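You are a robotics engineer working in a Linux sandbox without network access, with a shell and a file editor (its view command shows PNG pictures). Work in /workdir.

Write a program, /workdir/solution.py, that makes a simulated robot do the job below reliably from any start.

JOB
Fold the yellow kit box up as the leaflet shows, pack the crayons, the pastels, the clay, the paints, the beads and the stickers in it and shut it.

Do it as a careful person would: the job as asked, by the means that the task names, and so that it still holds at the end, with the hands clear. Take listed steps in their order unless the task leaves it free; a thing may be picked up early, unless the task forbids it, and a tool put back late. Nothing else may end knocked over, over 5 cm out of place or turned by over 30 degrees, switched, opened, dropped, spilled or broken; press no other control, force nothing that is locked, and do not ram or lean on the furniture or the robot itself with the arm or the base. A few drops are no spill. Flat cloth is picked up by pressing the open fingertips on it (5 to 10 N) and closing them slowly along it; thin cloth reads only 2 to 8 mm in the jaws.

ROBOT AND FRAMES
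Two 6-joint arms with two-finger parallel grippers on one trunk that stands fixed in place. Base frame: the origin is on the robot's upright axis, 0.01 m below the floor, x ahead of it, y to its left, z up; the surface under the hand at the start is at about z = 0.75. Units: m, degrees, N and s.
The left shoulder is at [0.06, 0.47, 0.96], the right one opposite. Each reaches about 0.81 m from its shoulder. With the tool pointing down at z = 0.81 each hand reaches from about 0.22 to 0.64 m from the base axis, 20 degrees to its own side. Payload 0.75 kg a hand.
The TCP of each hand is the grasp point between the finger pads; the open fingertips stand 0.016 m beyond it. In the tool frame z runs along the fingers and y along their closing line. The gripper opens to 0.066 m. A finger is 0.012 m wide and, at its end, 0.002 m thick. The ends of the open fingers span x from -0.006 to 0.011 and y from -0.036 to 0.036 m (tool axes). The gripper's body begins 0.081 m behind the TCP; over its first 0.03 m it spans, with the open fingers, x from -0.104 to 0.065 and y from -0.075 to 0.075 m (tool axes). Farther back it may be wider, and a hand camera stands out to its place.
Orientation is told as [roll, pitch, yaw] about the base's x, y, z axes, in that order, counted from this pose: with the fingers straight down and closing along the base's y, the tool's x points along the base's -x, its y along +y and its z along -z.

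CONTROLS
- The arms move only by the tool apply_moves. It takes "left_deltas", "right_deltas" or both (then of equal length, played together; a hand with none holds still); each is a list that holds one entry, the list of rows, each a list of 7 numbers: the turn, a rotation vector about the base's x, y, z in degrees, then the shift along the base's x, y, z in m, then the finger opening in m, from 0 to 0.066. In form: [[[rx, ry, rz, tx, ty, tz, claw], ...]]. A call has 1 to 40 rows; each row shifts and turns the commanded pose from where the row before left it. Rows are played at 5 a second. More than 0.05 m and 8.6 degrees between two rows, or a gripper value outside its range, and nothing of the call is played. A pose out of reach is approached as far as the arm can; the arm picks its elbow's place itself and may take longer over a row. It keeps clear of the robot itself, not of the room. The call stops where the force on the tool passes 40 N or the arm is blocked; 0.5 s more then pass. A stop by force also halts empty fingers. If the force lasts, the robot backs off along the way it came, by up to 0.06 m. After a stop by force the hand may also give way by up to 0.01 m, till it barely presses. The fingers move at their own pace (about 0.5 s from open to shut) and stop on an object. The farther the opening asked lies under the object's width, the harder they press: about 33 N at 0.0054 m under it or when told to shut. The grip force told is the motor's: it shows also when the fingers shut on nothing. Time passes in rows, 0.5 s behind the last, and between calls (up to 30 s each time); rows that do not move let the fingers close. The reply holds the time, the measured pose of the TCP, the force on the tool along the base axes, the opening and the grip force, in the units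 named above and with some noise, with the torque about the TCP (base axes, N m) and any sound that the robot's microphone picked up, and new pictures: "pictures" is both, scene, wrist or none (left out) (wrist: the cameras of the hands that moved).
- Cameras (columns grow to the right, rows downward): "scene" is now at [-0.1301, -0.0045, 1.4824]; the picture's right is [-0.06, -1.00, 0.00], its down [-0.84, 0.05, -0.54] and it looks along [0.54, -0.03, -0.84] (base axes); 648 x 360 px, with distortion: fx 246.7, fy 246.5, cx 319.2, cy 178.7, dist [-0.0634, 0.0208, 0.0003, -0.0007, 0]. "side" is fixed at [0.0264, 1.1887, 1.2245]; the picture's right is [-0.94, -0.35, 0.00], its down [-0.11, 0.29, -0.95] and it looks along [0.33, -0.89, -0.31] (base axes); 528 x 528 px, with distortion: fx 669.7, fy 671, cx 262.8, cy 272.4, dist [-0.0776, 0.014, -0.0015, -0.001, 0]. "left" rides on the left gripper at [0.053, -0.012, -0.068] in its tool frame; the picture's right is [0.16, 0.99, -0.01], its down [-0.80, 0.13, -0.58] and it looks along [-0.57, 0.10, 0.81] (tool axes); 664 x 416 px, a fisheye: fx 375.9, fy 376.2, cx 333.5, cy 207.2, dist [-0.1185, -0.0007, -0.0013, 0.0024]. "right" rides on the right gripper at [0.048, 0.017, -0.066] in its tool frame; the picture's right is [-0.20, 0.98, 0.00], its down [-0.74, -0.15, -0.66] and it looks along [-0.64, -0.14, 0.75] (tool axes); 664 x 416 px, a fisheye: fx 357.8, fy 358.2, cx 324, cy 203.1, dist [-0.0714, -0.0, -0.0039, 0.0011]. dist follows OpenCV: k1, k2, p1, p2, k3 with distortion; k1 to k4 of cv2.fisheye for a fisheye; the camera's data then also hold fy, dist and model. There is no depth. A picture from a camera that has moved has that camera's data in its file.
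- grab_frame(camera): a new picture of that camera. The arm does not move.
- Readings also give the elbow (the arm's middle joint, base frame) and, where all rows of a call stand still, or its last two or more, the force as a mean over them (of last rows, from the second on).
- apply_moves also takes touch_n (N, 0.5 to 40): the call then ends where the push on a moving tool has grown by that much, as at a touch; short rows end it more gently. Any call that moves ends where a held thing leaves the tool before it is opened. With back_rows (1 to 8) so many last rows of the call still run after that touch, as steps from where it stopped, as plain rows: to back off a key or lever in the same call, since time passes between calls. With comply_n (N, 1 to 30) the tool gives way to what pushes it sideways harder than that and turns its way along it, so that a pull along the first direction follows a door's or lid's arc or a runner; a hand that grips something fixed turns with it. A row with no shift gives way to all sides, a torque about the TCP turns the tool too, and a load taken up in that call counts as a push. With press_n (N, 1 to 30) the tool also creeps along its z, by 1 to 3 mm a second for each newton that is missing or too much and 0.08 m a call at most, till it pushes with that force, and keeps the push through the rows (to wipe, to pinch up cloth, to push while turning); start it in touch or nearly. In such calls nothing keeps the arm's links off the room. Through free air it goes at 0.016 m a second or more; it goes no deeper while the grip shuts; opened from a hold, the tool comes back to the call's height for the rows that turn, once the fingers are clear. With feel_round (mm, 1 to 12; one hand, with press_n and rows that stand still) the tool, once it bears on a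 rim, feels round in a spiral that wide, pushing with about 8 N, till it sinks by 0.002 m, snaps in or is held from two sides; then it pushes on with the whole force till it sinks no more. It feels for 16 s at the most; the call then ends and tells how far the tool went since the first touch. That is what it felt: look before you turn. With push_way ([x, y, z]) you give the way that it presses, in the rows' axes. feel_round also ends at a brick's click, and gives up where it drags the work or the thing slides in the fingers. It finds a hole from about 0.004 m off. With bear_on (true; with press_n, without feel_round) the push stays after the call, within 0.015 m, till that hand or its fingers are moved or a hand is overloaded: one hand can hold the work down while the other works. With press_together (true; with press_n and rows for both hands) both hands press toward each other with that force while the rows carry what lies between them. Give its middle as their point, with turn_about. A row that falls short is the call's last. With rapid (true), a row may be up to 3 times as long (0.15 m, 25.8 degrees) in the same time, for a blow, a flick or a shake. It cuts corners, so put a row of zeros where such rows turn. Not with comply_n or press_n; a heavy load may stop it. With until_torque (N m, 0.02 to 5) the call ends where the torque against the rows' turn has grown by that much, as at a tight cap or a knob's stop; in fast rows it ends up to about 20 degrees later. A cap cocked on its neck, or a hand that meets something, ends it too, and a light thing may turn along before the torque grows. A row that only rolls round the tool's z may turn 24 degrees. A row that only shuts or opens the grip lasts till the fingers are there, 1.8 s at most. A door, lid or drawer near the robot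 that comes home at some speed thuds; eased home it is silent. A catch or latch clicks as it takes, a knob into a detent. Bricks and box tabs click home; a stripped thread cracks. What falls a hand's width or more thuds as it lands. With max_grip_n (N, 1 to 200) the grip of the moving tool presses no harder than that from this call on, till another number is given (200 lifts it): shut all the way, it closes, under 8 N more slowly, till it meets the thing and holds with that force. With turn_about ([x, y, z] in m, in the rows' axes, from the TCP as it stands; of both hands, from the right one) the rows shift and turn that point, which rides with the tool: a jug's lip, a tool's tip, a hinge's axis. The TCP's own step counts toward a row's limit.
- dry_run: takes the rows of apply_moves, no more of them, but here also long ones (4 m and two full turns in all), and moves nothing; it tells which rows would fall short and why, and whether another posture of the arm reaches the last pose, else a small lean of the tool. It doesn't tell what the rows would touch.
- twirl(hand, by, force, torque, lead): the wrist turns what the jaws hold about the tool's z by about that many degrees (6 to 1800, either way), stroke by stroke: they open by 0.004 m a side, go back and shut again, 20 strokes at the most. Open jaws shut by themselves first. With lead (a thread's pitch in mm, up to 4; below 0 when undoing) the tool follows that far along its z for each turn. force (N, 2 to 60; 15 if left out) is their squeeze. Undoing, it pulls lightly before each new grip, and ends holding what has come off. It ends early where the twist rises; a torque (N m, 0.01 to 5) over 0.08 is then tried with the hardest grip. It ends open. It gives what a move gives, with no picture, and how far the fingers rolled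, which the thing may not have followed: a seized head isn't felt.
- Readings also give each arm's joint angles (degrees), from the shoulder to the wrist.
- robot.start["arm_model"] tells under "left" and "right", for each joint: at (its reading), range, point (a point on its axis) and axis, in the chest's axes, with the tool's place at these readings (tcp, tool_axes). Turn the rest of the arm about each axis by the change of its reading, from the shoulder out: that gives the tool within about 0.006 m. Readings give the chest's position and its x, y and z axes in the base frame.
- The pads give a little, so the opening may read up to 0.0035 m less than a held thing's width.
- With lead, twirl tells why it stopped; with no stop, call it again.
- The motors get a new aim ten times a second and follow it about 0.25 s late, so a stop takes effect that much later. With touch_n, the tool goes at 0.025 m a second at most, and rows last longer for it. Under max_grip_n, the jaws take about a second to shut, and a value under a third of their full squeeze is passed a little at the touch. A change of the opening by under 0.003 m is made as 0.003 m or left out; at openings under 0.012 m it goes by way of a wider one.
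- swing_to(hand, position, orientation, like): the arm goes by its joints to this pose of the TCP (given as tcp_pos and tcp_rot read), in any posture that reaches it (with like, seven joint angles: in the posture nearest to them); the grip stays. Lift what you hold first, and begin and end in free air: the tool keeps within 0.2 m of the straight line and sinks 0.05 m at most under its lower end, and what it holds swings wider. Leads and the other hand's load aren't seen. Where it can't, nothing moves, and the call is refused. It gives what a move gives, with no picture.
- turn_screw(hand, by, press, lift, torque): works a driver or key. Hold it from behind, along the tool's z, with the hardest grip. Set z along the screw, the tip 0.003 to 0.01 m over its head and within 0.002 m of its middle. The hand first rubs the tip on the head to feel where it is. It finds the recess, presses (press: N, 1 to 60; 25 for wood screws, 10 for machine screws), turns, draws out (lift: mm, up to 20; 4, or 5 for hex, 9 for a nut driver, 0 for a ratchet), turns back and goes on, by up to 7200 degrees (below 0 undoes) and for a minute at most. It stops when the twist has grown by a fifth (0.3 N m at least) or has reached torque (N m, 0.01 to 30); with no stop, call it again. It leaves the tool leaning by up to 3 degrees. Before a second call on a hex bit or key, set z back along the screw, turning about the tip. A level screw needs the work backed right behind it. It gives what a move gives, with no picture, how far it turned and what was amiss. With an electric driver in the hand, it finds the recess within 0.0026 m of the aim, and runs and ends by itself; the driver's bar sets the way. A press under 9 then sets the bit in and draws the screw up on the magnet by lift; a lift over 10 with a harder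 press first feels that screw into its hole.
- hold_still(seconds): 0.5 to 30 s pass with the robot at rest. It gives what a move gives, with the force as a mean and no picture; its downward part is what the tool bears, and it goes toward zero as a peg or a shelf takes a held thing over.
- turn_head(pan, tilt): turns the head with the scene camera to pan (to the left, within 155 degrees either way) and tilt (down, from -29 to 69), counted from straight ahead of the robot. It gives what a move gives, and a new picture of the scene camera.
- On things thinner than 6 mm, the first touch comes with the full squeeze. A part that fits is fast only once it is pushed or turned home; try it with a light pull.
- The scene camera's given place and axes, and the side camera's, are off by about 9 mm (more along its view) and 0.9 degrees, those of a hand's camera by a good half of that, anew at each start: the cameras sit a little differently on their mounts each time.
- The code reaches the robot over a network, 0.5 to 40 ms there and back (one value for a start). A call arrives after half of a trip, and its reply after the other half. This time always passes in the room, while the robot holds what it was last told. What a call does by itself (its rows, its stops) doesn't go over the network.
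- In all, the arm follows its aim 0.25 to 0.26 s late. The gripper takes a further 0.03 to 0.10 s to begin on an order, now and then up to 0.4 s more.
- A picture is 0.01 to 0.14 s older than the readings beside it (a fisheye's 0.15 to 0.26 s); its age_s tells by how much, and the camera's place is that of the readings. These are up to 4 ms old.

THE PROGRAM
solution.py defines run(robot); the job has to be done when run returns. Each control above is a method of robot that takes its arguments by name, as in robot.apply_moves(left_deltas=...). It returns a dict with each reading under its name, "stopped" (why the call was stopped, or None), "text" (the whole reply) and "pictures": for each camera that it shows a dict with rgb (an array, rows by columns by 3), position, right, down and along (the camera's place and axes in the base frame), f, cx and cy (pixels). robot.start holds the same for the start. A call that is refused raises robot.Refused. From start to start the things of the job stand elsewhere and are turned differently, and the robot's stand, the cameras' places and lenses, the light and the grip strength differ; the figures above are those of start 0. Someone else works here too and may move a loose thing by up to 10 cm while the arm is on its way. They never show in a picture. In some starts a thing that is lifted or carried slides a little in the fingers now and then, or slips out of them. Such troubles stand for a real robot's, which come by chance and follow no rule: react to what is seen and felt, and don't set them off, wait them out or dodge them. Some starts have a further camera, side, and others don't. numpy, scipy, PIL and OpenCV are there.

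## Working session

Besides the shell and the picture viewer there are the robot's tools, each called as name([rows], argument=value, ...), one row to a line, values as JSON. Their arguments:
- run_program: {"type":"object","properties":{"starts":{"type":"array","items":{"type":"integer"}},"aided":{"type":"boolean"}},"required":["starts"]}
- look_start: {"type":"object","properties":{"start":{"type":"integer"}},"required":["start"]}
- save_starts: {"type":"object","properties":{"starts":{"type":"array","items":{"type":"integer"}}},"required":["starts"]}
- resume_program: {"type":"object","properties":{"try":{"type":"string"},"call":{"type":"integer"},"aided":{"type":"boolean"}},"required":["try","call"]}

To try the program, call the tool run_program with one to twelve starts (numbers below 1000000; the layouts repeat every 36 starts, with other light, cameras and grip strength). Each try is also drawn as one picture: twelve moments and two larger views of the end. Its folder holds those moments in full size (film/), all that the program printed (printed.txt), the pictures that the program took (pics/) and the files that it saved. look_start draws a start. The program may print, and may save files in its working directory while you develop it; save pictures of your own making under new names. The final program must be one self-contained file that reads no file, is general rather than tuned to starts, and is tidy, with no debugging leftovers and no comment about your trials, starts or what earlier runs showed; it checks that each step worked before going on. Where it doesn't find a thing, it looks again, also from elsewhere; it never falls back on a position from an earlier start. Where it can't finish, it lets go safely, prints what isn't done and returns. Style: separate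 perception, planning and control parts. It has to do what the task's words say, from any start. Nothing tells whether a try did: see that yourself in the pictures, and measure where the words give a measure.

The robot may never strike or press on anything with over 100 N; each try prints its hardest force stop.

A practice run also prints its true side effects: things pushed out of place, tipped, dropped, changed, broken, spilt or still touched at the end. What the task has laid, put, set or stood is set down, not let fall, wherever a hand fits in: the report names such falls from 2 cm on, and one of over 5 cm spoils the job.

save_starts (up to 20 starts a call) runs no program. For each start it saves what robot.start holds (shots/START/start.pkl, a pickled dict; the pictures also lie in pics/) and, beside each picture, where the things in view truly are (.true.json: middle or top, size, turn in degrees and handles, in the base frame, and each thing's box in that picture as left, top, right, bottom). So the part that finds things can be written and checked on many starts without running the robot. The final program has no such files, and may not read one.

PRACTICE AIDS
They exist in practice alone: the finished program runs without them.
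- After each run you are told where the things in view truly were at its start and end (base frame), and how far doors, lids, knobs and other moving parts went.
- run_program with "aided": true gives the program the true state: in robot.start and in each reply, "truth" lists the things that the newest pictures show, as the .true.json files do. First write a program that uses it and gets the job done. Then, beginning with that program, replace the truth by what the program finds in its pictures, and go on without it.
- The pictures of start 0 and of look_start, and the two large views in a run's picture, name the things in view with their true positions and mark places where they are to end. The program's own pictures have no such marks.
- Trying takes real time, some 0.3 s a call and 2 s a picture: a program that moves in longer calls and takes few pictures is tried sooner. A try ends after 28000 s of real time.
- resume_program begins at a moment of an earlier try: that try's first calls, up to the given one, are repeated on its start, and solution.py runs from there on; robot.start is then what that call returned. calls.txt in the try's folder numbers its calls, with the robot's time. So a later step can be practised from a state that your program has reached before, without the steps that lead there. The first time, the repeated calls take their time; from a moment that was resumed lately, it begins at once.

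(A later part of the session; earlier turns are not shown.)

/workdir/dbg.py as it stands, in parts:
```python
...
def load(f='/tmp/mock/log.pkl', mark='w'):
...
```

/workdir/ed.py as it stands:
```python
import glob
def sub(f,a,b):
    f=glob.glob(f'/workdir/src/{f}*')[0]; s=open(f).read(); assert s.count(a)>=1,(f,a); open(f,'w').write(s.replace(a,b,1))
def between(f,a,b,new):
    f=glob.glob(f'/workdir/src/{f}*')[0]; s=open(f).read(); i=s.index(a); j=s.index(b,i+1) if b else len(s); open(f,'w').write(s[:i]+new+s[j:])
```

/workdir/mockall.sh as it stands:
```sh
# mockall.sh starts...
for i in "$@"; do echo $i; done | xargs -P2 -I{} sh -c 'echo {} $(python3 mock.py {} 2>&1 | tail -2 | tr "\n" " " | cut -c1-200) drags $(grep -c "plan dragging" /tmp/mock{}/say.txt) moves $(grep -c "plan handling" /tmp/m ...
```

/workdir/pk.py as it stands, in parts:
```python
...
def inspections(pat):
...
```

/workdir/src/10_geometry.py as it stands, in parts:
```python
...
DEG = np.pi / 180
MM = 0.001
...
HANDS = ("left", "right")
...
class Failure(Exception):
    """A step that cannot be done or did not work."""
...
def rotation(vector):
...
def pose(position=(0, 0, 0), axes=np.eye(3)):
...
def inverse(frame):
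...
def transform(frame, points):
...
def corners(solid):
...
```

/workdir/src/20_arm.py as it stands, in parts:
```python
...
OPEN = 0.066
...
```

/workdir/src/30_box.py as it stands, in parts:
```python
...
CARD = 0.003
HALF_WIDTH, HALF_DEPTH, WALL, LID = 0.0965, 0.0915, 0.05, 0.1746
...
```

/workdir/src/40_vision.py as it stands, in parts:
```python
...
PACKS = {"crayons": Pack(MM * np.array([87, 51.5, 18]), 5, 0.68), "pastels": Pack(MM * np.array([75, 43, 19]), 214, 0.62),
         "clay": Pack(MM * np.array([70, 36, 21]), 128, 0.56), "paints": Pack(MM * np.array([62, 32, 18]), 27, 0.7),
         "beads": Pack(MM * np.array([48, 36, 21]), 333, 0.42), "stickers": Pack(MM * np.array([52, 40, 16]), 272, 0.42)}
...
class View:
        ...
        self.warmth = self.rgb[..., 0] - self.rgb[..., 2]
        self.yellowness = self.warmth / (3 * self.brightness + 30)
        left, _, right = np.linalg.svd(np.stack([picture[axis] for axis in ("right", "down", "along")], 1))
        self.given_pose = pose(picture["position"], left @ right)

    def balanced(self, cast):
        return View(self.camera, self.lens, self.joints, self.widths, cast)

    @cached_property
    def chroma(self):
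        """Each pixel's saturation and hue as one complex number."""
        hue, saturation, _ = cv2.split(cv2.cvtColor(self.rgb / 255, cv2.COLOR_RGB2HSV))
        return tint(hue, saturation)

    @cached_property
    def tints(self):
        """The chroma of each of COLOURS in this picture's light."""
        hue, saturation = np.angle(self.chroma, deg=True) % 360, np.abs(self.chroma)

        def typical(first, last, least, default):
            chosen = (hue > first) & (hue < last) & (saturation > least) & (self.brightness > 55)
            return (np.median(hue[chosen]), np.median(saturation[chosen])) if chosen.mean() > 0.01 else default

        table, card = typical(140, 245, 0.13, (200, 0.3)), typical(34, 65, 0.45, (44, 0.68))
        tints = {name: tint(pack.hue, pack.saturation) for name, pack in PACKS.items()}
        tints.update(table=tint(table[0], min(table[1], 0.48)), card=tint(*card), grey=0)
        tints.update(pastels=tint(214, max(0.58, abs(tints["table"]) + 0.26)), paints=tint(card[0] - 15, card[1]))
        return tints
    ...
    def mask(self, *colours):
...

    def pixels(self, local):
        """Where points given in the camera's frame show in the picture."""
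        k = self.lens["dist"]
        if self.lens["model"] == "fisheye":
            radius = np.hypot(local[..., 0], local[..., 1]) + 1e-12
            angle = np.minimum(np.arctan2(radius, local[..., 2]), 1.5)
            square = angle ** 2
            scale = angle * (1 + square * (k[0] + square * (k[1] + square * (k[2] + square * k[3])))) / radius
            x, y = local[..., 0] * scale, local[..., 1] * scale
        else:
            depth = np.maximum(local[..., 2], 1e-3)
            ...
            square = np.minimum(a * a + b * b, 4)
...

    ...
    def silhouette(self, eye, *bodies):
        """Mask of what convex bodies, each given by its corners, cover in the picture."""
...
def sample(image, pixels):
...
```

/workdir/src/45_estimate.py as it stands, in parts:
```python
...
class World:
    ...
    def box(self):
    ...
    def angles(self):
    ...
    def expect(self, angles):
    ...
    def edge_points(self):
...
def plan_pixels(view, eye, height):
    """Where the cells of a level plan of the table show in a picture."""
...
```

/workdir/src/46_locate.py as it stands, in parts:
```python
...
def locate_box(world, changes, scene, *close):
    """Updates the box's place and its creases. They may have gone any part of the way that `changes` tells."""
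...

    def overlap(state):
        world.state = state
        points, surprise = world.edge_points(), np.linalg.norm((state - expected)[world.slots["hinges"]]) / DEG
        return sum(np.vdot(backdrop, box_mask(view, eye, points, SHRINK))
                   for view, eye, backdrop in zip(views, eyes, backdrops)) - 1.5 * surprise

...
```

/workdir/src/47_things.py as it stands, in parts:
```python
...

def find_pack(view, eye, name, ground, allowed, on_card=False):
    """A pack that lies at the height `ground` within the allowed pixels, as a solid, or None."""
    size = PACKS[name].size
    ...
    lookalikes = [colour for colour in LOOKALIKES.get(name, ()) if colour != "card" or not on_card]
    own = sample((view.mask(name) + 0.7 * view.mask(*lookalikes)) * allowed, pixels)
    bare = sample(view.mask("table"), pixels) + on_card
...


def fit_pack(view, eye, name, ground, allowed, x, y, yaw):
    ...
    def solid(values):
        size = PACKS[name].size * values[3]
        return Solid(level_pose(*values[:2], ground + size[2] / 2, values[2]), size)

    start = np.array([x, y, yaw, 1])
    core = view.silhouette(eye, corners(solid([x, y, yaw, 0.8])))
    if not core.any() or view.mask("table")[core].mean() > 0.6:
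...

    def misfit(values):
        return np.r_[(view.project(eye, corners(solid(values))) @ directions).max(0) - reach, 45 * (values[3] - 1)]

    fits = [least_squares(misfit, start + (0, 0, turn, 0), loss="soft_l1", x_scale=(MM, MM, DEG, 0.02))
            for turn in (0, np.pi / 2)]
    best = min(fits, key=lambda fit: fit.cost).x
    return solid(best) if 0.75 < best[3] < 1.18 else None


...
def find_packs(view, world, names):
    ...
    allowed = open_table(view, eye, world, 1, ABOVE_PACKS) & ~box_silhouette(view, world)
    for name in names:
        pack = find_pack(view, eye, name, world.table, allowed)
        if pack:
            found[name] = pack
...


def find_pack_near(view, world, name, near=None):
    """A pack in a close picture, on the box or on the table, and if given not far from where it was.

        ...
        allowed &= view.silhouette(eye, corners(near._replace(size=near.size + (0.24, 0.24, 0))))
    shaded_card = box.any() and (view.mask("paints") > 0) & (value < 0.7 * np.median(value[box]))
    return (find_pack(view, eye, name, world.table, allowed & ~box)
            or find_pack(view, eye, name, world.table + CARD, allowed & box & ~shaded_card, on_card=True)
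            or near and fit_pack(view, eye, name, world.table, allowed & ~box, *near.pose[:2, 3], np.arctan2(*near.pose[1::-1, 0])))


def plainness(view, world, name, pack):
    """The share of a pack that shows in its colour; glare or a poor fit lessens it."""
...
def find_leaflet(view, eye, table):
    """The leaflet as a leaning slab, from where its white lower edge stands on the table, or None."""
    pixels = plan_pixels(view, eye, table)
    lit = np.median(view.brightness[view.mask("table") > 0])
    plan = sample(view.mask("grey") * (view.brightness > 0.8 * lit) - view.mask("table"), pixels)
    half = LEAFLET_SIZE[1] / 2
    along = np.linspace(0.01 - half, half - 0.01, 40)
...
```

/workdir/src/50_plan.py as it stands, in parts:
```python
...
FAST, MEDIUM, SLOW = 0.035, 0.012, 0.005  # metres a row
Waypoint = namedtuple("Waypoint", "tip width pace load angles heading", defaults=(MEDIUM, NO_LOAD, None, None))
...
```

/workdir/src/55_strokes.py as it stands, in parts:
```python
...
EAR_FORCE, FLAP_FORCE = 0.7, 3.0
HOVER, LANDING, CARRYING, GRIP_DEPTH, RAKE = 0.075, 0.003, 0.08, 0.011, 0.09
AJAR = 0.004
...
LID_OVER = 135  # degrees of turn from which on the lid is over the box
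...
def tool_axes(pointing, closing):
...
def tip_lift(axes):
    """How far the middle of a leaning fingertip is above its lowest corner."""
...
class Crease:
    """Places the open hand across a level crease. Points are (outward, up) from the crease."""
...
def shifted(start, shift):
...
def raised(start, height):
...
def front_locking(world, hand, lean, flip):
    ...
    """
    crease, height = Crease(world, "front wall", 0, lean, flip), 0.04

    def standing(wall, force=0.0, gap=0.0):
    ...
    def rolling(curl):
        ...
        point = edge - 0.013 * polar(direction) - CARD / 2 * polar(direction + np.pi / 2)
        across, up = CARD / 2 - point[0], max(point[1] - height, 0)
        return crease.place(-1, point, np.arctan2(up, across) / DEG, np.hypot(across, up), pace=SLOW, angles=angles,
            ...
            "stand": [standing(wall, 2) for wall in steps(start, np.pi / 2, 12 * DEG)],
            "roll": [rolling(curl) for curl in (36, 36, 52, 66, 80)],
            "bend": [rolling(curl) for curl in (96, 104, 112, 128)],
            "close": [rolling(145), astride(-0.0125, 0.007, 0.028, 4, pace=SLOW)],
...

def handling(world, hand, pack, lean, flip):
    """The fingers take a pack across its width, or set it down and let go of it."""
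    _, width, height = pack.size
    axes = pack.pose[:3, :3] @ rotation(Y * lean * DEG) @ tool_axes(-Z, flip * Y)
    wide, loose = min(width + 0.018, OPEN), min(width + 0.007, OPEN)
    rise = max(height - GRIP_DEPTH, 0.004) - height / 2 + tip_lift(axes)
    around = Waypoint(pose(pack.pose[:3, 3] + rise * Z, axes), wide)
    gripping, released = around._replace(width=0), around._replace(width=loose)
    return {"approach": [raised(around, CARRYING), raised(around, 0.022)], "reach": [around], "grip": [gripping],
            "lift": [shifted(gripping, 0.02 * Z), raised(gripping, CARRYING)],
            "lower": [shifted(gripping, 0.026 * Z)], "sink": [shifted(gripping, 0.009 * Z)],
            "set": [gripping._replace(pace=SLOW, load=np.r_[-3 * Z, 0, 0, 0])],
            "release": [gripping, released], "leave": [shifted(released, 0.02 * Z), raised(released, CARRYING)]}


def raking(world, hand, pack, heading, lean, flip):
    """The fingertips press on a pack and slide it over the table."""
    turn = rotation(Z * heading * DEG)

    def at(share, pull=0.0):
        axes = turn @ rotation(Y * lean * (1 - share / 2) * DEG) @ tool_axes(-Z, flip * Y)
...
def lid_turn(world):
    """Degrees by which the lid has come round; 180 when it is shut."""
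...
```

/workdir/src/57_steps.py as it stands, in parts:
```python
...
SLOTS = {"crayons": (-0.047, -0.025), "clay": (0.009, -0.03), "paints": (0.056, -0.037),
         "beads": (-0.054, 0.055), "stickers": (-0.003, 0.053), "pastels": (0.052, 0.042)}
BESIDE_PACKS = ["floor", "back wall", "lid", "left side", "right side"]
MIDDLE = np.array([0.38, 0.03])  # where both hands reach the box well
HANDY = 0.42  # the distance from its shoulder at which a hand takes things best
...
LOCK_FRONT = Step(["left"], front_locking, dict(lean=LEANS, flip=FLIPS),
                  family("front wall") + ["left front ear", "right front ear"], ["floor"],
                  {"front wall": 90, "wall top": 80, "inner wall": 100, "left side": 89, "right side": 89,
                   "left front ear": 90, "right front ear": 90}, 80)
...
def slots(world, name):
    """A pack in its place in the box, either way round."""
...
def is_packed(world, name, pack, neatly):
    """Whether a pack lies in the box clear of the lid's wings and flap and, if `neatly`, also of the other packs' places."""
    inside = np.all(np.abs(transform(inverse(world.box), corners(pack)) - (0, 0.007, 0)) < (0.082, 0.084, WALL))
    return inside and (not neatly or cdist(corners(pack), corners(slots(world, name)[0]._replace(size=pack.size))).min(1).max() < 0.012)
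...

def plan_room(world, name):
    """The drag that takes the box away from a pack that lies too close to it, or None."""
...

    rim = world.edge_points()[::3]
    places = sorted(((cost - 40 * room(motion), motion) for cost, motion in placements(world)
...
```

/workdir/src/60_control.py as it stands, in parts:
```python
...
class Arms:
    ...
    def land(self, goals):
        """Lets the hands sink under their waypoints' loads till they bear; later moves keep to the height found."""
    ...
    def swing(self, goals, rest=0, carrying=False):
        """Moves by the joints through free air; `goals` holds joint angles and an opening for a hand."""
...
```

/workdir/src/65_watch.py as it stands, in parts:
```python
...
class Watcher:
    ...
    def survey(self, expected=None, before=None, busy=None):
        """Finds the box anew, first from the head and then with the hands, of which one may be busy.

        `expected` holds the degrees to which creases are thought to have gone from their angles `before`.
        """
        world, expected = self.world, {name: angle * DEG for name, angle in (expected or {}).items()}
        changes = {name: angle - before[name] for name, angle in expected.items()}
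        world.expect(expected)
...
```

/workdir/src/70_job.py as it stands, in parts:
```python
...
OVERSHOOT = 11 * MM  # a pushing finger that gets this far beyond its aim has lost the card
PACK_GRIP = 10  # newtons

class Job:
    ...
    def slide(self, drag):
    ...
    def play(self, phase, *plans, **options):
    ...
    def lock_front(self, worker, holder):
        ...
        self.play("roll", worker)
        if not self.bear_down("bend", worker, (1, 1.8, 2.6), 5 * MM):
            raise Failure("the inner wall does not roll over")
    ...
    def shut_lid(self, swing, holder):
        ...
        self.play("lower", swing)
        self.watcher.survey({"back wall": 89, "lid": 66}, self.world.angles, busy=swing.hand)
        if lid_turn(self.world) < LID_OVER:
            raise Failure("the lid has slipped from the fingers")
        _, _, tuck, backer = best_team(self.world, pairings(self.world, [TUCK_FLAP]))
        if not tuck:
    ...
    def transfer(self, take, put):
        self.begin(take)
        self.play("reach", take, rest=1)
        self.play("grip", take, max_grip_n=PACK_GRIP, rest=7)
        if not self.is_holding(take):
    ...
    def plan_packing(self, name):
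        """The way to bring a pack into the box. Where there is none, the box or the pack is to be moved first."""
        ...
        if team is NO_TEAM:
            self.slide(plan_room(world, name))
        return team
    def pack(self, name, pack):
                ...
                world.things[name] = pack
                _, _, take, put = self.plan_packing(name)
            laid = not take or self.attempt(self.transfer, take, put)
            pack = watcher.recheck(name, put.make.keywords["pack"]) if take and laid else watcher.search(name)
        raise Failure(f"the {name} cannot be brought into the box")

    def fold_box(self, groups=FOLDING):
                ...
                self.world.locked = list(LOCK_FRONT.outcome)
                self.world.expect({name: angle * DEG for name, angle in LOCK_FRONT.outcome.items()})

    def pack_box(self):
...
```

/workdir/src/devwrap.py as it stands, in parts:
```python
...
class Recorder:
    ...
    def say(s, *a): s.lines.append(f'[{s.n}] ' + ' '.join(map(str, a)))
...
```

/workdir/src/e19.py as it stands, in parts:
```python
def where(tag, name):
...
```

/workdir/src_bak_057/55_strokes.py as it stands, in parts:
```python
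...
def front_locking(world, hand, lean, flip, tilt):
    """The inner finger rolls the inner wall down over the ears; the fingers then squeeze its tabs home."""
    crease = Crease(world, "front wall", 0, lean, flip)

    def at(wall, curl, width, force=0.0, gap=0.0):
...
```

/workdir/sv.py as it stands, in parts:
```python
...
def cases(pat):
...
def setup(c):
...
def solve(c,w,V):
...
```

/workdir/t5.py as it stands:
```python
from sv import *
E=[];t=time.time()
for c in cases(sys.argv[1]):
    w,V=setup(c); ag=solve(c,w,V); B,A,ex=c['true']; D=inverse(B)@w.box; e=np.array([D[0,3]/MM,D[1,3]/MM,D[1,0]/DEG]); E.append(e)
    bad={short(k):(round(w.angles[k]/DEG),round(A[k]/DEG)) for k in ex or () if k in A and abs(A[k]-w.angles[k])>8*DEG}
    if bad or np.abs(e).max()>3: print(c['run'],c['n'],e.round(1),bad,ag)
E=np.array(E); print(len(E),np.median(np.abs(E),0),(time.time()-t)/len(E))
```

View /workdir/v/m.png

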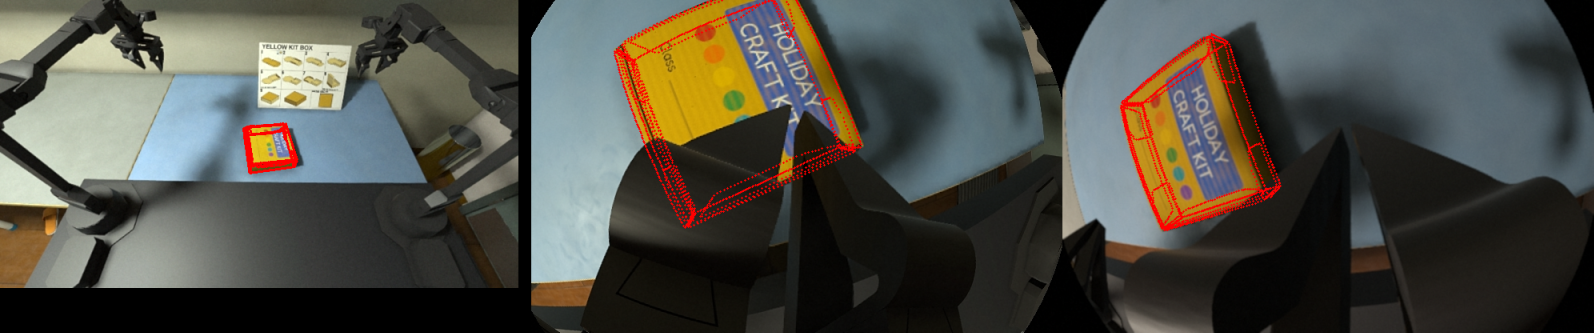

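```bash
cd /workdir && cat > ph.py <<'P'
# ph.py pattern: history of true pack places in the box
from lib import *
for d in sorted(glob.glob(f'runs/{sys.argv[1]}')):
    P=pickle.load(open(d+'/log.pkl','rb')); H={}; B=None
    for e in P['log']:
        T={t['name']:t for t in e.get('truth') or ()} if e['pictures'] else {}
        if 'true' in e: B=inverse(P['marks']['cal']['offset'])@e['true'][0] if 'cal' in P['marks'] else inverse(next(iter(P['marks'].values()))['offset'])@e['true'][0]
        if B is None or not ('true' in e or 'inspect' in e): continue
        for n in PACKS:
            if n in T:
                p=transform(inverse(B),T[n]['centre'])[:2]-SLOTS[n]
                if np.abs(p).max()<.04 and (n not in H or np.abs(p-H[n][-1][1]).max()>2.5*MM): H.setdefault(n,[]).append((e['n'],p,T[n]['size']))
    print(d[5:],'; '.join(n[:3]+'(%.0f) '%(max(h[0][2])/MM)+' '.join(('%d:'%k if len(h)>1 else '')+'%.0f,%.0f'%(*p/MM,) for k,p,_ in h) for n,h in H.items()))
P
python3 ph.py '070*'; python3 sv.py 070_start88:543
```

```text
070_start32 cra(88) 454:-1,-2 708:-2,-11 721:-2,-3; cla(70) 494:0,-2 573:-3,-4 685:-6,-5 708:-5,-12 721:-4,-4; bea(45) 526:-1,1 552:2,1 601:-2,-1 708:-3,-8 721:-3,0; pas(75) 552:1,4 674:-2,3 708:-1,-7 721:-0,1; pai(66) 573:0,6 674:-3,7 708:-2,-2 721:-2,5; sti(54) 596:1,4 632:-2,4 708:-1,-3 721:-1,5
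070_start41 pas(75) 487:1,-3 566:-5,-1 655:-1,-3 660:2,-3; cla(76) 3,-3; pai(58) 537:1,-3 566:-6,-3; cra(89) 566:2,1 660:2,5; bea(46) 626:1,5 655:-2,5 660:2,8; sti(52) 655:-3,5 660:1,7 744:2,9
070_start50 cra(90) 501:9,3 659:9,-10
070_start63 cra(82) 488:2,4 517:10,3 542:4,2 639:2,5; pas(77) 517:3,-2 542:-2,-2 739:-1,-5; bea(48) 542:-3,0 775:-4,-3; cla(65) 571:-0,-3 757:-0,1; pai(59) 613:1,-1 686:-1,0 775:1,3; sti(50) 634:1,-3 757:1,1
070_start65 pai(67) 1,-4; bea(48) 429:2,-6 498:4,-2; sti(50) 453:2,-5 498:5,-4 588:2,-4; cra(93) 480:1,6 518:3,-6 583:-1,-7; pas(75) 544:1,7 668:0,4; cla(75) 2,3
070_start66 pas(80) 473:0,3 480:-4,10 527:-1,9 652:-3,13 696:3,0; bea(45) 2,4; sti(52) 527:0,3 739:-2,3; cra(83) 3,-3; cla(75) 578:2,-6 624:-0,-4; pai(60) 624:3,-2 652:0,-2
070_start72 cra(87) 0,-2; bea(45) 474:2,-2 667:1,1; sti(53) 2,-1; pas(71) 1,0; cla(72) 551:1,3 584:-2,3; pai(67) 2,2
070_start76 cra(82) 463:3,-6 578:6,-5 609:3,-5; cla(67) 487:1,-3 578:-2,-5 609:-6,-5 635:1,0; bea(45) 511:2,-2 578:6,-2 604:1,-3 609:-3,-3; pas(75) 553:2,3 609:-1,2; pai(66) 578:-1,2 609:-5,2; sti(50) 604:1,0 609:-3,1
070_start88 cra(93) 496:-3,0 532:3,0; bea(51) 525:-3,-1 532:2,-1
070_start91 pas(79) 3,-0; cla(68) -0,-0; bea(49) 465:1,-0 549:-2,0; cra(90) 1,-3; pai(58) 2,0; sti(54) 549:1,1 606:-1,0
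070_start93 cra(82) 443:2,-3 520:2,1 538:3,-7 557:3,1 621:0,-1 779:0,-24 786:-0,-16; pas(73) 472:1,-3 779:8,-38 786:8,-30 876:9,-27; cla(71) 497:1,-5 729:-2,-6 779:-2,-15 786:-3,-7 846:-3,-10 876:-3,-8; pai(58) 603:1,3 779:2,-24 786:2,-16 846:2,-18 895:4,-15; bea(51) 647:0,2 748:-2,3 779:-16,-37 786:-15,-29 865:-18,-28; sti(53) 694:2,1 779:1,-5 786:1,2 846:1,-2 865:1,1
070_start98 cra(90) 473:-1,-3 497:3,-1 550:0,-2 653:-2,-5; pas(70) 2,-6; pai(59) 1,-4; cla(68) 550:-1,-1 653:-2,-4; bea(52) 1,1; sti(48) 4,2
070_start88:543 {}
```

View /workdir/v/m.png

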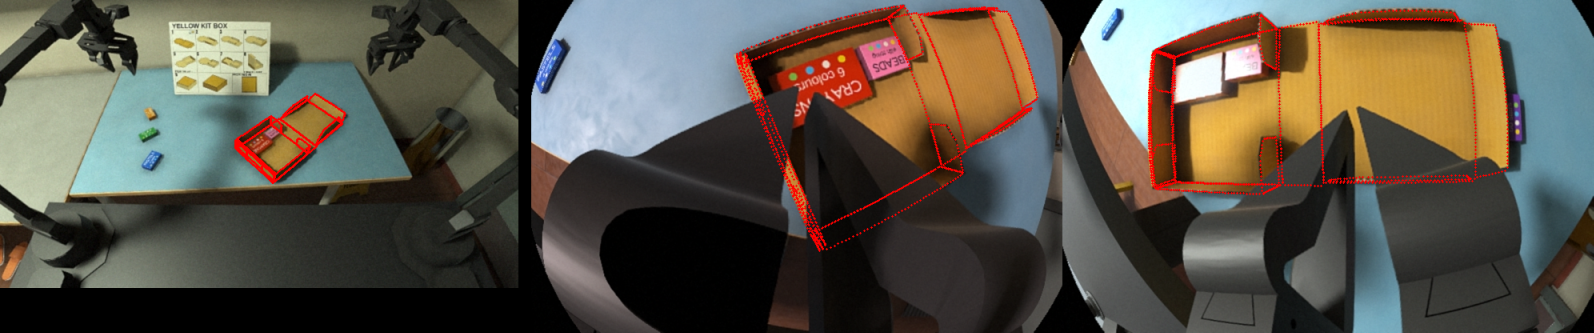

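```bash
cd /workdir && sh q.sh 070_start63 178 250 | cut -c1-130 | grep -v FAILED; python3 calls.py 070_start63 190 194 left | cut -c1-120; python3 calls.py 070_start63 230 234 left | cut -c1-120; for d in runs/070*; do echo -n "${d#runs/070_start}: "; sh q.sh ${d#runs/} | grep -B2 "plan front_loc" | grep -o "wt=[0-9]*/[0-9a-z]*\|pressed [-0-9.]*" | tr '\n' ' ' | sed 's/pressed/p/g'; echo; done; sh q.sh 070_start63 300 321 | cut -c1-200; python3 calls.py 070_start63 319 320 | cut -c1-120
```

```text
183 seen err 1.3 1.5 -0.3 fw=31/31 wt=48/52 iw=3/-0
183 == mark f1 t 436.9
183 plan front_loc l 0.07 [0,1] r 0.49 [0.0,0.06,28,25,180] |hop! -1.9 |pressed 19.2
194 ! stopped in row 2 (left hand): FORCE at 42 N (the readings are from aft
201 seen err 1.3 1.2 -0.2 fw=50/51 wt=53/60 iw=22/15 rs=83/nan rfe=81/81 ls=84/86 lfe=82/84
201 plan front_loc l 0.07 [0,1] r 0.49 [0.0,0.06,28,25,180] |hop! -3.1 |pressed 21.2
214 ! stopped in row 2 (left hand): FORCE at 41 N (the readings are from aft
221 seen err -0.1 0.8 -0.5 fw=52/53 wt=52/60 iw=28/20 rs=83/nan rfe=86/82 ls=84/nan lfe=82/83
221 plan front_loc l 0.07 [0,1] r 0.49 [0.0,0.06,28,25,180] |hop! -3.5 |pressed -8.8
234 ! stopped in row 3 (left hand): the held thing left the tool; the comman
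239 ! heard: click,click
248 seen err -0.3 5.9 0.0 fw=84/90 wt=74/81 iw=100/98 rs=87/89 rfe=90/90 ls=88/nan lfe=89/90
248 == mark f2 t 591.2
248 plan ear_foldi r 0.51 [right back ear,20,20,1] l 0.71 [0.0,-0.01,28,-50,180]
190 l t 452.9 f+ [  -0.3 -145.9   21.5] f- [  -0.4 -103.4   72. ] miss [-0.3  0.4 -0.5] w 66.0 g 0
191 l t 454.8 f+ [  2.2 -93.8  41.1] f- [  2.1 -67.7 101.7] miss [ 2.1 -0.7 -2.5] w 66.0 g 0
192 l t 459.6 f+ [  1.6 -94.5  42.1] f- [  1.6 -52.1  61.2] miss [ 1.6 -0.9  0.9] w 46.5 g 0
193 l t 462.9 f+ [  0.2 -90.1  51.1] f- [  0.6 -52.   51.5] miss [ 0.4  4.1 19.2] w 38.1 g 5
194 l t 463.8 f+ [  0.2 -91.3  52.4] f- [  0.5 -54.8  53.1] miss [ 0.4  2.  20.7] w 36.6 g 1 stopped in row 2 (left hand
230 l t 546.9 f+ [   0.4 -135.6   33.6] f- [  0.1 -94.3  85.1] miss [ 0.2  0.6 -0.2] w 66.0 g 0
231 l t 548.6 f+ [  2.9 -92.2  41.1] f- [  2.9 -65.9 101.7] miss [ 2.9  1.1 -2.5] w 66.0 g 0
232 l t 553.4 f+ [  1.8 -92.5  37.4] f- [  1.7 -49.7  56.4] miss [ 1.8  1.3 -3.9] w 46.8 g 0
233 l t 556.7 f+ [  3.1 -93.9  23.5] f- [  3.2 -59.7  22.9] miss [ 3.2 -1.7 -8.8] w 34.2 g 2
234 l t 558.0 f+ [  1.5 -93.9  20.2] f- [  1.5 -63.6  19.8] miss [ 1.5  0.2 11.5] w 30.3 g 1 stopped in row 3 (left hand
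32: wt=43/48 p 14.7 p -8.5 
41: wt=48/48 p -1.9 
50: wt=46/49 p 15.1 p -11.9 
63: wt=48/52 p 19.2 wt=53/60 p 21.2 wt=52/60 p -8.8 
65: wt=49/50 p 16.4 p -8.0 
66: wt=49/54 p -5.0 
72: wt=45/49 p -3.0 
76: wt=47/48 p -4.9 
88: wt=45/48 p -4.2 
91: wt=45/48 p -2.0 
93: wt=45/47 p 0.0 
98: wt=48/50 p -2.0 

301 seen err 0.5 2.1 -0.0 lbe=86/88
301 == mark b t 722.5
301 plan flap_fold r 0.07 [lid flap,0,-10,-1,0] l 1.24 [0.04,0.17,28,-25,180] |hop! -0.4 |h-1.4/0.5 |W3.1/0.2 |R3.3/3.3 |h-1.6/0.2 |W0.1/0.2
320 ! stopped in row 4 (left hand): FORCE at 40 N (the readings are from aft
320 FAILED stopped in row 4 (left hand): the force on the tool passed its limit at 40 N (th
319 l t 759.0 f+ [ 73.  165.9   5.7] f- [  7.3 166.5   5.6] miss [ 0.1 -3.8 -0.3] w 65.7 g 0
319 r t 759.0 f+ [  0.5 285.7  37.9] f- [  0.8 349.9  22.5] miss [ 0.6  3.8 -3.5] w 66.0 g 0
320 l t 760.3 f+ [ 73.3 166.6   6. ] f- [  7.6 167.3   5.8] miss [ 0.5 -3.1 -0.1] w 65.7 g 0 stopped in row 4 (left hand
320 r t 760.3 f+ [  2.6 286.4  40.2] f- [  2.1 350.9  25.9] miss [  2.3 -11.7  20.3] w 66.0 g 0 stopped in row 4 (left h
```

```bash
cd /workdir && python3 - <<'P'
from ed import *
# lock: outer finger stays low
sub('55','''    crease, height = Crease(world, "front wall", 0, lean, flip), 0.04
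''','''    crease = Crease(world, "front wall", 0, lean, flip)
''')
sub('55','max(point[1] - height, 0)','point[1] - np.interp(curl, (36, 80, 128), (0.04, 0.033, 0.016))')
sub('55','''for curl in (36, 36, 52, 66, 80)],
            "bend": [rolling(curl) for curl in (96, 104, 112, 128)],''','''for curl in (36, 36, 52, 66)],
            "bend": [rolling(curl) for curl in (80, 96, 104, 112, 128)],''')
sub('70','(1, 1.8, 2.6), 5 * MM','(1, 1.6, 2.2), 5 * MM')
# backdrop
between('40','''    @cached_property
    def backdrop''','    def pixels','''    @cached_property
    def white(self):
        table = self.brightness[self.mask("table") > 0]
        return self.mask("grey") * (self.brightness > 0.8 * np.median(np.r_[table, 255]))

    @cached_property
    def backdrop(self):
        """+1 where the picture shows card, -1 where it shows the table or the leaflet."""
        paper = cv2.morphologyEx(cv2.morphologyEx(self.white, cv2.MORPH_OPEN, np.ones((3, 3))), cv2.MORPH_CLOSE, np.ones((21, 21)))
        return np.where(paper * (self.camera not in HANDS), -1, (self.yellowness > 0.12) - self.mask("table"))

''')
sub('47','''    pixels = plan_pixels(view, eye, table)
    lit = np.median(view.brightness[view.mask("table") > 0])
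    plan = sample(view.mask("grey") * (view.brightness > 0.8 * lit) - view.mask("table"), pixels)
''','''    plan = sample(view.white - view.mask("table"), plan_pixels(view, eye, table))
''')
sub('46','''    def overlap(state):
        world.state = state
''','''    def overlap(state):
        if np.any((np.abs(state - expected + change / 2) > np.abs(change) / 2 + 25 * DEG)[world.slots["hinges"]]):
            return -np.inf
        world.state = state
''')
# deep grip
sub('55','HOVER, LANDING, CARRYING, GRIP_DEPTH, RAKE = 0.075, 0.003, 0.08, 0.011, 0.09','HOVER, LANDING, CARRYING, RAKE = 0.075, 0.003, 0.08, 0.09')
between('55','def handling(','def raking(','''def handling(world, hand, pack, lean, flip):
    """The fingers take a pack across its width, or set it down and let go of it.

    They hold it as low as they can, so that it has room to slide.
    """
    _, width, height = pack.size
    axes, bottom = pack.pose[:3, :3] @ rotation(Y * lean * DEG) @ tool_axes(-Z, flip * Y), pack.pose[:3, 3] - height / 2 * Z
    wide = min(width + (0.012 if bottom[2] > world.table + CARD / 2 else 0.018), OPEN)
    touching = Waypoint(pose(bottom + tip_lift(axes) * Z, axes), wide, SLOW, np.r_[-3 * Z, 0, 0, 0])
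    around = Waypoint(pose(MM * Z) @ touching.tip, wide)
    gripping, released = around._replace(width=0), around._replace(width=min(width + 0.007, OPEN))
    return {"approach": [raised(around, CARRYING), raised(around, height + 0.01)],
            "reach": [shifted(around, 0.006 * Z)], "touch": [touching], "grip": [around, gripping],
            "lift": [shifted(gripping, 0.02 * Z), raised(gripping, CARRYING)],
            "lower": [shifted(gripping, 0.03 * Z)], "sink": [shifted(gripping, 0.009 * Z)],
            "set": [gripping._replace(pace=SLOW, load=touching.load)],
            "release": [gripping, released], "leave": [shifted(released, 0.025 * Z), raised(released, CARRYING)]}


''')
sub('70','''        self.play("reach", take, rest=1)
''','''        self.play("reach", take)
        self.arms.land({take.hand: take.stroke["touch"][0]})
        R.say('hop@ %.1f' % (self.arms.offsets[take.hand][2] / MM))
        if self.arms.offsets[take.hand][2] > 9 * MM:
            raise Failure("a finger has come down on a pack")
''')
sub('70','PACK_GRIP = 10','PACK_GRIP = 12')
sub('57','- (0, 0.007, 0)) < (0.082, 0.084, WALL))','- (0, 0.008, 0)) < (0.083, 0.083, WALL))')
# pack fit with its own length
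sub('47','size = PACKS[name].size * values[3]','size = PACKS[name].size * (*values[3:], 1)')
sub('47','''    start = np.array([x, y, yaw, 1])
    core = view.silhouette(eye, corners(solid([x, y, yaw, 0.8])))''','''    start = np.array([x, y, yaw, 1, 1])
    core = view.silhouette(eye, corners(solid([x, y, yaw, 0.8, 0.8])))''')
sub('47','45 * (values[3] - 1)]','30 * (values[3:] - 1), 30 * (values[3] - values[4])]')
sub('47','(0, 0, turn, 0), loss="soft_l1", x_scale=(MM, MM, DEG, 0.02))','(0, 0, turn, 0, 0), loss="soft_l1", x_scale=(MM, MM, DEG, 0.02, 0.02))')
sub('47','if 0.75 < best[3] < 1.18 else None','if 0.75 < best[3:].min() and best[3:].max() < 1.2 else None')
# lookalikes come second
sub('47','''def find_pack(view, eye, name, ground, allowed, on_card=False):
    """A pack that lies at the height `ground` within the allowed pixels, as a solid, or None."""''','''def find_pack(view, eye, name, ground, allowed, on_card=False, lenience=0.7):
    """A pack that lies at the height `ground` within the allowed pixels, as a solid, or None.

    Colours that look like its own count as much as `lenience` tells.
    """''')
sub('47','+ 0.7 * view.mask(*lookalikes)','+ lenience * view.mask(*lookalikes)')
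sub('47','''    for name in names:
        pack = find_pack(view, eye, name, world.table, allowed)
''','''    for lenience, name in itertools.product((0, 0.7), names):
        pack = name not in found and find_pack(view, eye, name, world.table, allowed, lenience=lenience)
''')
sub('47','''    shaded_card = box.any()''','''    beside = allowed & ~box & ~view.silhouette(eye, *(corners(world.things[each]) for each in PACKS if each in world.things and each != name))
    shaded_card = box.any()''')
sub('47','world.table, allowed & ~box)','world.table, beside)')
sub('47','world.table, allowed & ~box, *near','world.table, beside, *near')
# uncovering
between('57','def plan_room(','    rim = world.edge_points()[::3]','''def plan_room(world, points):
    """The drag that takes the box away from some points, or None."""
    def room(motion):
        return min(cdist(transform(motion, rim), points).min(), RAKE + 0.03)

''')
sub('57','MIDDLE = ','''HIDING_PLACES = np.array([(-0.12, 0, 0), (-0.12, 0.25, 0), (0, 0.35, 0)])  # behind the box, as the head sees it
MIDDLE = ''')
sub('70','self.slide(plan_room(world, name))','self.slide(plan_room(world, corners(world.things[name])))')
sub('70','''                _, _, take, put = self.plan_packing(name)
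''','''                _, _, take, put = self.plan_packing(name)
            else:
                world.things.pop(name, None)
                self.slide(plan_room(world, transform(world.box, HIDING_PLACES)))
''')
P
cat > pk2.py <<'P'
# pack fit errors: close views and head views
from pk import *
E=[]
for run,n,v,w,name,near,T in inspections(sys.argv[1]):
    p=find_pack_near(v,w,name,near)
    if p and T: E.append(np.r_[(p.pose[:3,3]-T[0])[:2]/MM,(np.arctan2(p.pose[1,0],p.pose[0,0])/DEG-T[1]+90)%180-90,(p.size[:2]-sorted(T[2][:2])[::-1])/MM])
    if T and (not p or np.abs(E[-1]).max()>7): print(run[9:],n,name,p and E[-1].round(0),'%.2f'%plainness(v,w,name,p),end='; ')
E=np.array(E); print('\n',len(E),np.median(E,0).round(1),np.percentile(np.abs(E),[50,90,98],axis=0).round(1).tolist())
P
(timeout 500 python3 pk2.py '070*' > /tmp/pk2.txt 2>&1 &); timeout 560 python3 t5.py '070*' | cut -c1-150 | sed 's/070_start//; s/ \[[0-9, ]*\]$//' | grep -v "'wt'" ; cat /tmp/pk2.txt
```

```text
32 232 [ 0.2  4.7 -0.1] {'iw': (116, 99)}
32 685 [ 5.3 -9.1 -0.4] {'bw': (78, 90), 'l': (60, 68)}
32 708 [ 1.7 -5.9 -0.3] {}
32 721 [ 3.6  5.3 -0.2] {}
32 740 [ 3.1 -1.   0.1] {}
41 125 [0.8 3.2 0.3] {}
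41 205 [-0.2  2.  -0.1] {'iw': (109, 99)}
41 707 [ 1.1 11.4  0.3] {'l': (59, 70)}
41 726 [1.6 0.2 0.8] {'l': (85, 94)}
50 262 [-1.6  1.8 -0. ] {'iw': (114, 99)}
63 221 [-0.1  0.8 -0.5] {'iw': (28, 20)}
63 248 [-0.3  5.9  0. ] {}
63 699 [ 2.8  4.7 -0.1] {}
63 739 [ 3.2 -0.1  0.2] {}
63 806 [  3.1 -23.5   0.4] {}
66 70 [ 0.5  1.  -0. ] {'rfe': (5, -12)}
66 211 [-1.2 -0.2  0. ] {'iw': (107, 95)}
66 257 [ 1.5  1.2 -0.4] {'lbe': (97, 88)}
66 725 [ 2.4 -1.1  0.2] {'bw': (11, 0)}
76 268 [ 1.1  2.5 -0.1] {'lbe': (81, 91)}
76 673 [0.6 6.1 0. ] {}
91 231 [ 0.2  0.4 -0.2] {'lbe': (95, 85)}
91 606 [-0.2  5.4 -0. ] {}
93 239 [ 0.7  1.3 -0.1] {'lbe': (102, 90)}
93 344 [0.4 0.2 0.4] {'lf': (62, 53)}
93 767 [-0.5  4.3  0.5] {}
93 779 [-0.4 15.   0.4] {'l': (70, 118)}
93 810 [-1.3 23.1  0.7] {'bw': (95, 36), 'l': (71, 113)}
93 846 [ 0.5 -3.3  0.2] {}
311 [0.8082 0.5955 0.1881] 0.586380863496345
32 573 paints None 0.00; 32 619 paints None 0.00; 32 642 paints None 0.00; 32 652 paints None 0.00; 50 501 crayons None 0.00; 50 526 crayons None 0.00; 50 551 crayons None 0.00; 50 583 crayons None 0.00; 50 595 crayons None 0.00; 50 619 crayons None 0.00; 50 644 crayons None 0.00; 50 671 crayons None 0.00; 50 702 crayons None 0.00; 65 480 crayons None 0.00; 66 433 pastels None 0.00; 66 624 paints None 0.00; 91 523 paints None 0.00; 91 570 paints [-4. -2. -2. -1.  8.] 0.78; 93 507 paints None 0.00; 93 543 paints [ 3. -2. -9. -2. -3.] 0.91; 93 663 stickers None 0.00; 
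 201 [ 0.1 -0.5  0.1 -0.8 -0.9] [[0.7, 0.9, 0.5, 1.0, 0.9], [3.1, 2.4, 1.3, 2.5, 2.8], [4.9, 3.6, 1.8, 3.5, 3.7]]
```

```bash
cd /workdir && cat > t6.py <<'P'
from sv import *
for pat in sys.argv[1:]:
  for c in cases(pat):
    if not c['survey'][3] or c['true'][1].get('back wall',2)<80*DEG: continue
    w,V=setup(c); B,A,ex=c['true']
    def err(): D=inverse(B)@w.box; return np.array([D[0,3]/MM,D[1,3]/MM,D[1,0]/DEG]).round(1)
    e0=err(); s0=w.state.copy(); solve(c,w,V); e1=err(); t=lid_turn(w); w.state=s0; w.expect({'back wall':90*DEG,'lid':68*DEG}); ag=locate_box(w,{},*V)
    print(c['run'],c['n'],'prior',e0,'free',e1,round(t),'fixed',err(),round(lid_turn(w)),ag)
P
python3 t6.py '069*' '070*'
```

```text
069_start11 769 prior [-1.3 -4.8  0.4] free [ 0.   1.1 -0.5] 159 fixed [ 0.   1.4 -0.6] 159 [71]
069_start2 677 prior [-0.3 -6.2  0.4] free [ 3.7  1.  -0.3] 160 fixed [ 3.8  2.2 -0.3] 160 [107]
069_start22 704 prior [ 1.5  1.2 -0.1] free [ 2.8  2.2 -0.1] 160 fixed [ 2.7  3.  -0. ] 159 [95]
069_start41 652 prior [-0.8  1.6  0.4] free [ 0.4  1.3 -0. ] 159 fixed [0.1 3.6 0. ] 159 [111]
069_start50 662 prior [-0.6 -5.6  0.2] free [ 4.9  2.8 -0.4] 159 fixed [ 3.9  2.4 -0.3] 159 [27]
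069_start56 793 prior [  0.3 -12.1  -0.4] free [ 1.2 -3.3 -0.1] 160 fixed [ 1.2  3.8 -0.1] 160 [153]
070_start32 685 prior [ -3.  -17.3   0. ] free [ 5.3 -9.1 -0.4] 139 fixed [ 6.6  2.4 -0.5] 159 [77]
070_start32 721 prior [ 2.9 -0.8  0. ] free [ 3.6  5.3 -0.2] 159 fixed [ 3.5  4.1 -0.2] 159 [143]
070_start41 707 prior [ -2.4 -20.2   0.5] free [ 1.1 11.4  0.3] 160 fixed [2.2 2.1 0.6] 160 [81]
070_start63 699 prior [ -0.9 -12.8   0.3] free [ 2.8  4.7 -0.1] 162 fixed [ 2.7  3.7 -0. ] 162 [57]
070_start65 648 prior [-0.8 -1.8  0. ] free [-1.7  2.2  0.4] 157 fixed [-1.8  3.1  0.4] 157 [81]
070_start72 647 prior [ 0.2 -4.8 -0.1] free [0.4 0.5 0. ] 158 fixed [-0.1  0.9 -0.2] 159 [171]
070_start76 673 prior [ -1.9 -11.4  -0.8] free [0.6 6.1 0. ] 161 fixed [0.7 5.6 0. ] 161 [155]
070_start91 606 prior [ -3.  -13.6   1.3] free [-0.2  5.4 -0. ] 163 fixed [-0.2  5.3 -0. ] 163 [85]
070_start93 760 prior [ -2.  -14.6  -0.2] free [0.  1.  0.1] 162 fixed [ 0.1  1.4 -0. ] 162 [107]
070_start93 779 prior [ -1.6 -47.5  -0.9] free [-0.4 15.   0.4] 165 fixed [-1.  10.   0.4] 164 [62]
070_start98 653 prior [-1.3 -2.6  0.5] free [0.5 1.5 0.1] 159 fixed [0.5 1.1 0.1] 159 [77]
```

```bash
cd /workdir && python3 - <<'P'
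from ed import *
sub('65','''        `expected` holds the degrees to which creases are thought to have gone from their angles `before`.
''','''        `expected` holds the degrees to which creases have gone; where that is in doubt, `before` holds their former angles.
''')
sub('65','changes = {name: angle - before[name] for name, angle in expected.items()}','changes = {name: angle - before[name] for name, angle in expected.items() if before}')
sub('70','''        self.watcher.survey({"back wall": 89, "lid": 66}, self.world.angles, busy=swing.hand)
        if lid_turn(self.world) < LID_OVER:
            raise Failure("the lid has slipped from the fingers")
''','''        self.watcher.survey(LID_HELD, self.world.angles, busy=swing.hand)
        if lid_turn(self.world) < 115:
            raise Failure("the lid has slipped from the fingers")
        self.watcher.survey(LID_HELD, busy=swing.hand)
''')
sub('57','HIDING_PLACES = ','LID_HELD = {"back wall": 90, "lid": 68}\nHIDING_PLACES = ')
sub('70','''                self.world.expect({name: angle * DEG for name, angle in LOCK_FRONT.outcome.items()})
''','''                self.watcher.survey(LOCK_FRONT.outcome)
''')
P
timeout 570 sh mockall.sh 22 32 4 11 20 27 2>&1 | tail -12 | cut -c1-200
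```

```text
22 ok time 10 calls 10 pics 12 drags 0 moves 0 fails 0
32 ok time 10 calls 10 pics 12 drags 0 moves 0 fails 0
4 ok time 10 calls 10 pics 12 drags 0 moves 0 fails 0
11 ok time 10 calls 10 pics 12 drags 0 moves 0 fails 0
20 ok time 10 calls 10 pics 12 drags 0 moves 0 fails 0
27 ok time 10 calls 10 pics 12 drags 0 moves 0 fails 0
```

```bash
cd /workdir && python3 build.py e7.py && sh mockall.sh 22 32 4 11 20 27
```

```text
32 ok time 1690 calls 671 pics 117 drags 4 moves 6 fails 0
22 ok time 1781 calls 723 pics 126 drags 7 moves 6 fails 0
11 ok time 1571 calls 657 pics 116 drags 4 moves 6 fails 1
4 ok time 1674 calls 687 pics 119 drags 5 moves 6 fails 0
20 ok time 1639 calls 671 pics 117 drags 4 moves 6 fails 0
27 ok time 1626 calls 653 pics 114 drags 4 moves 6 fails 0
```

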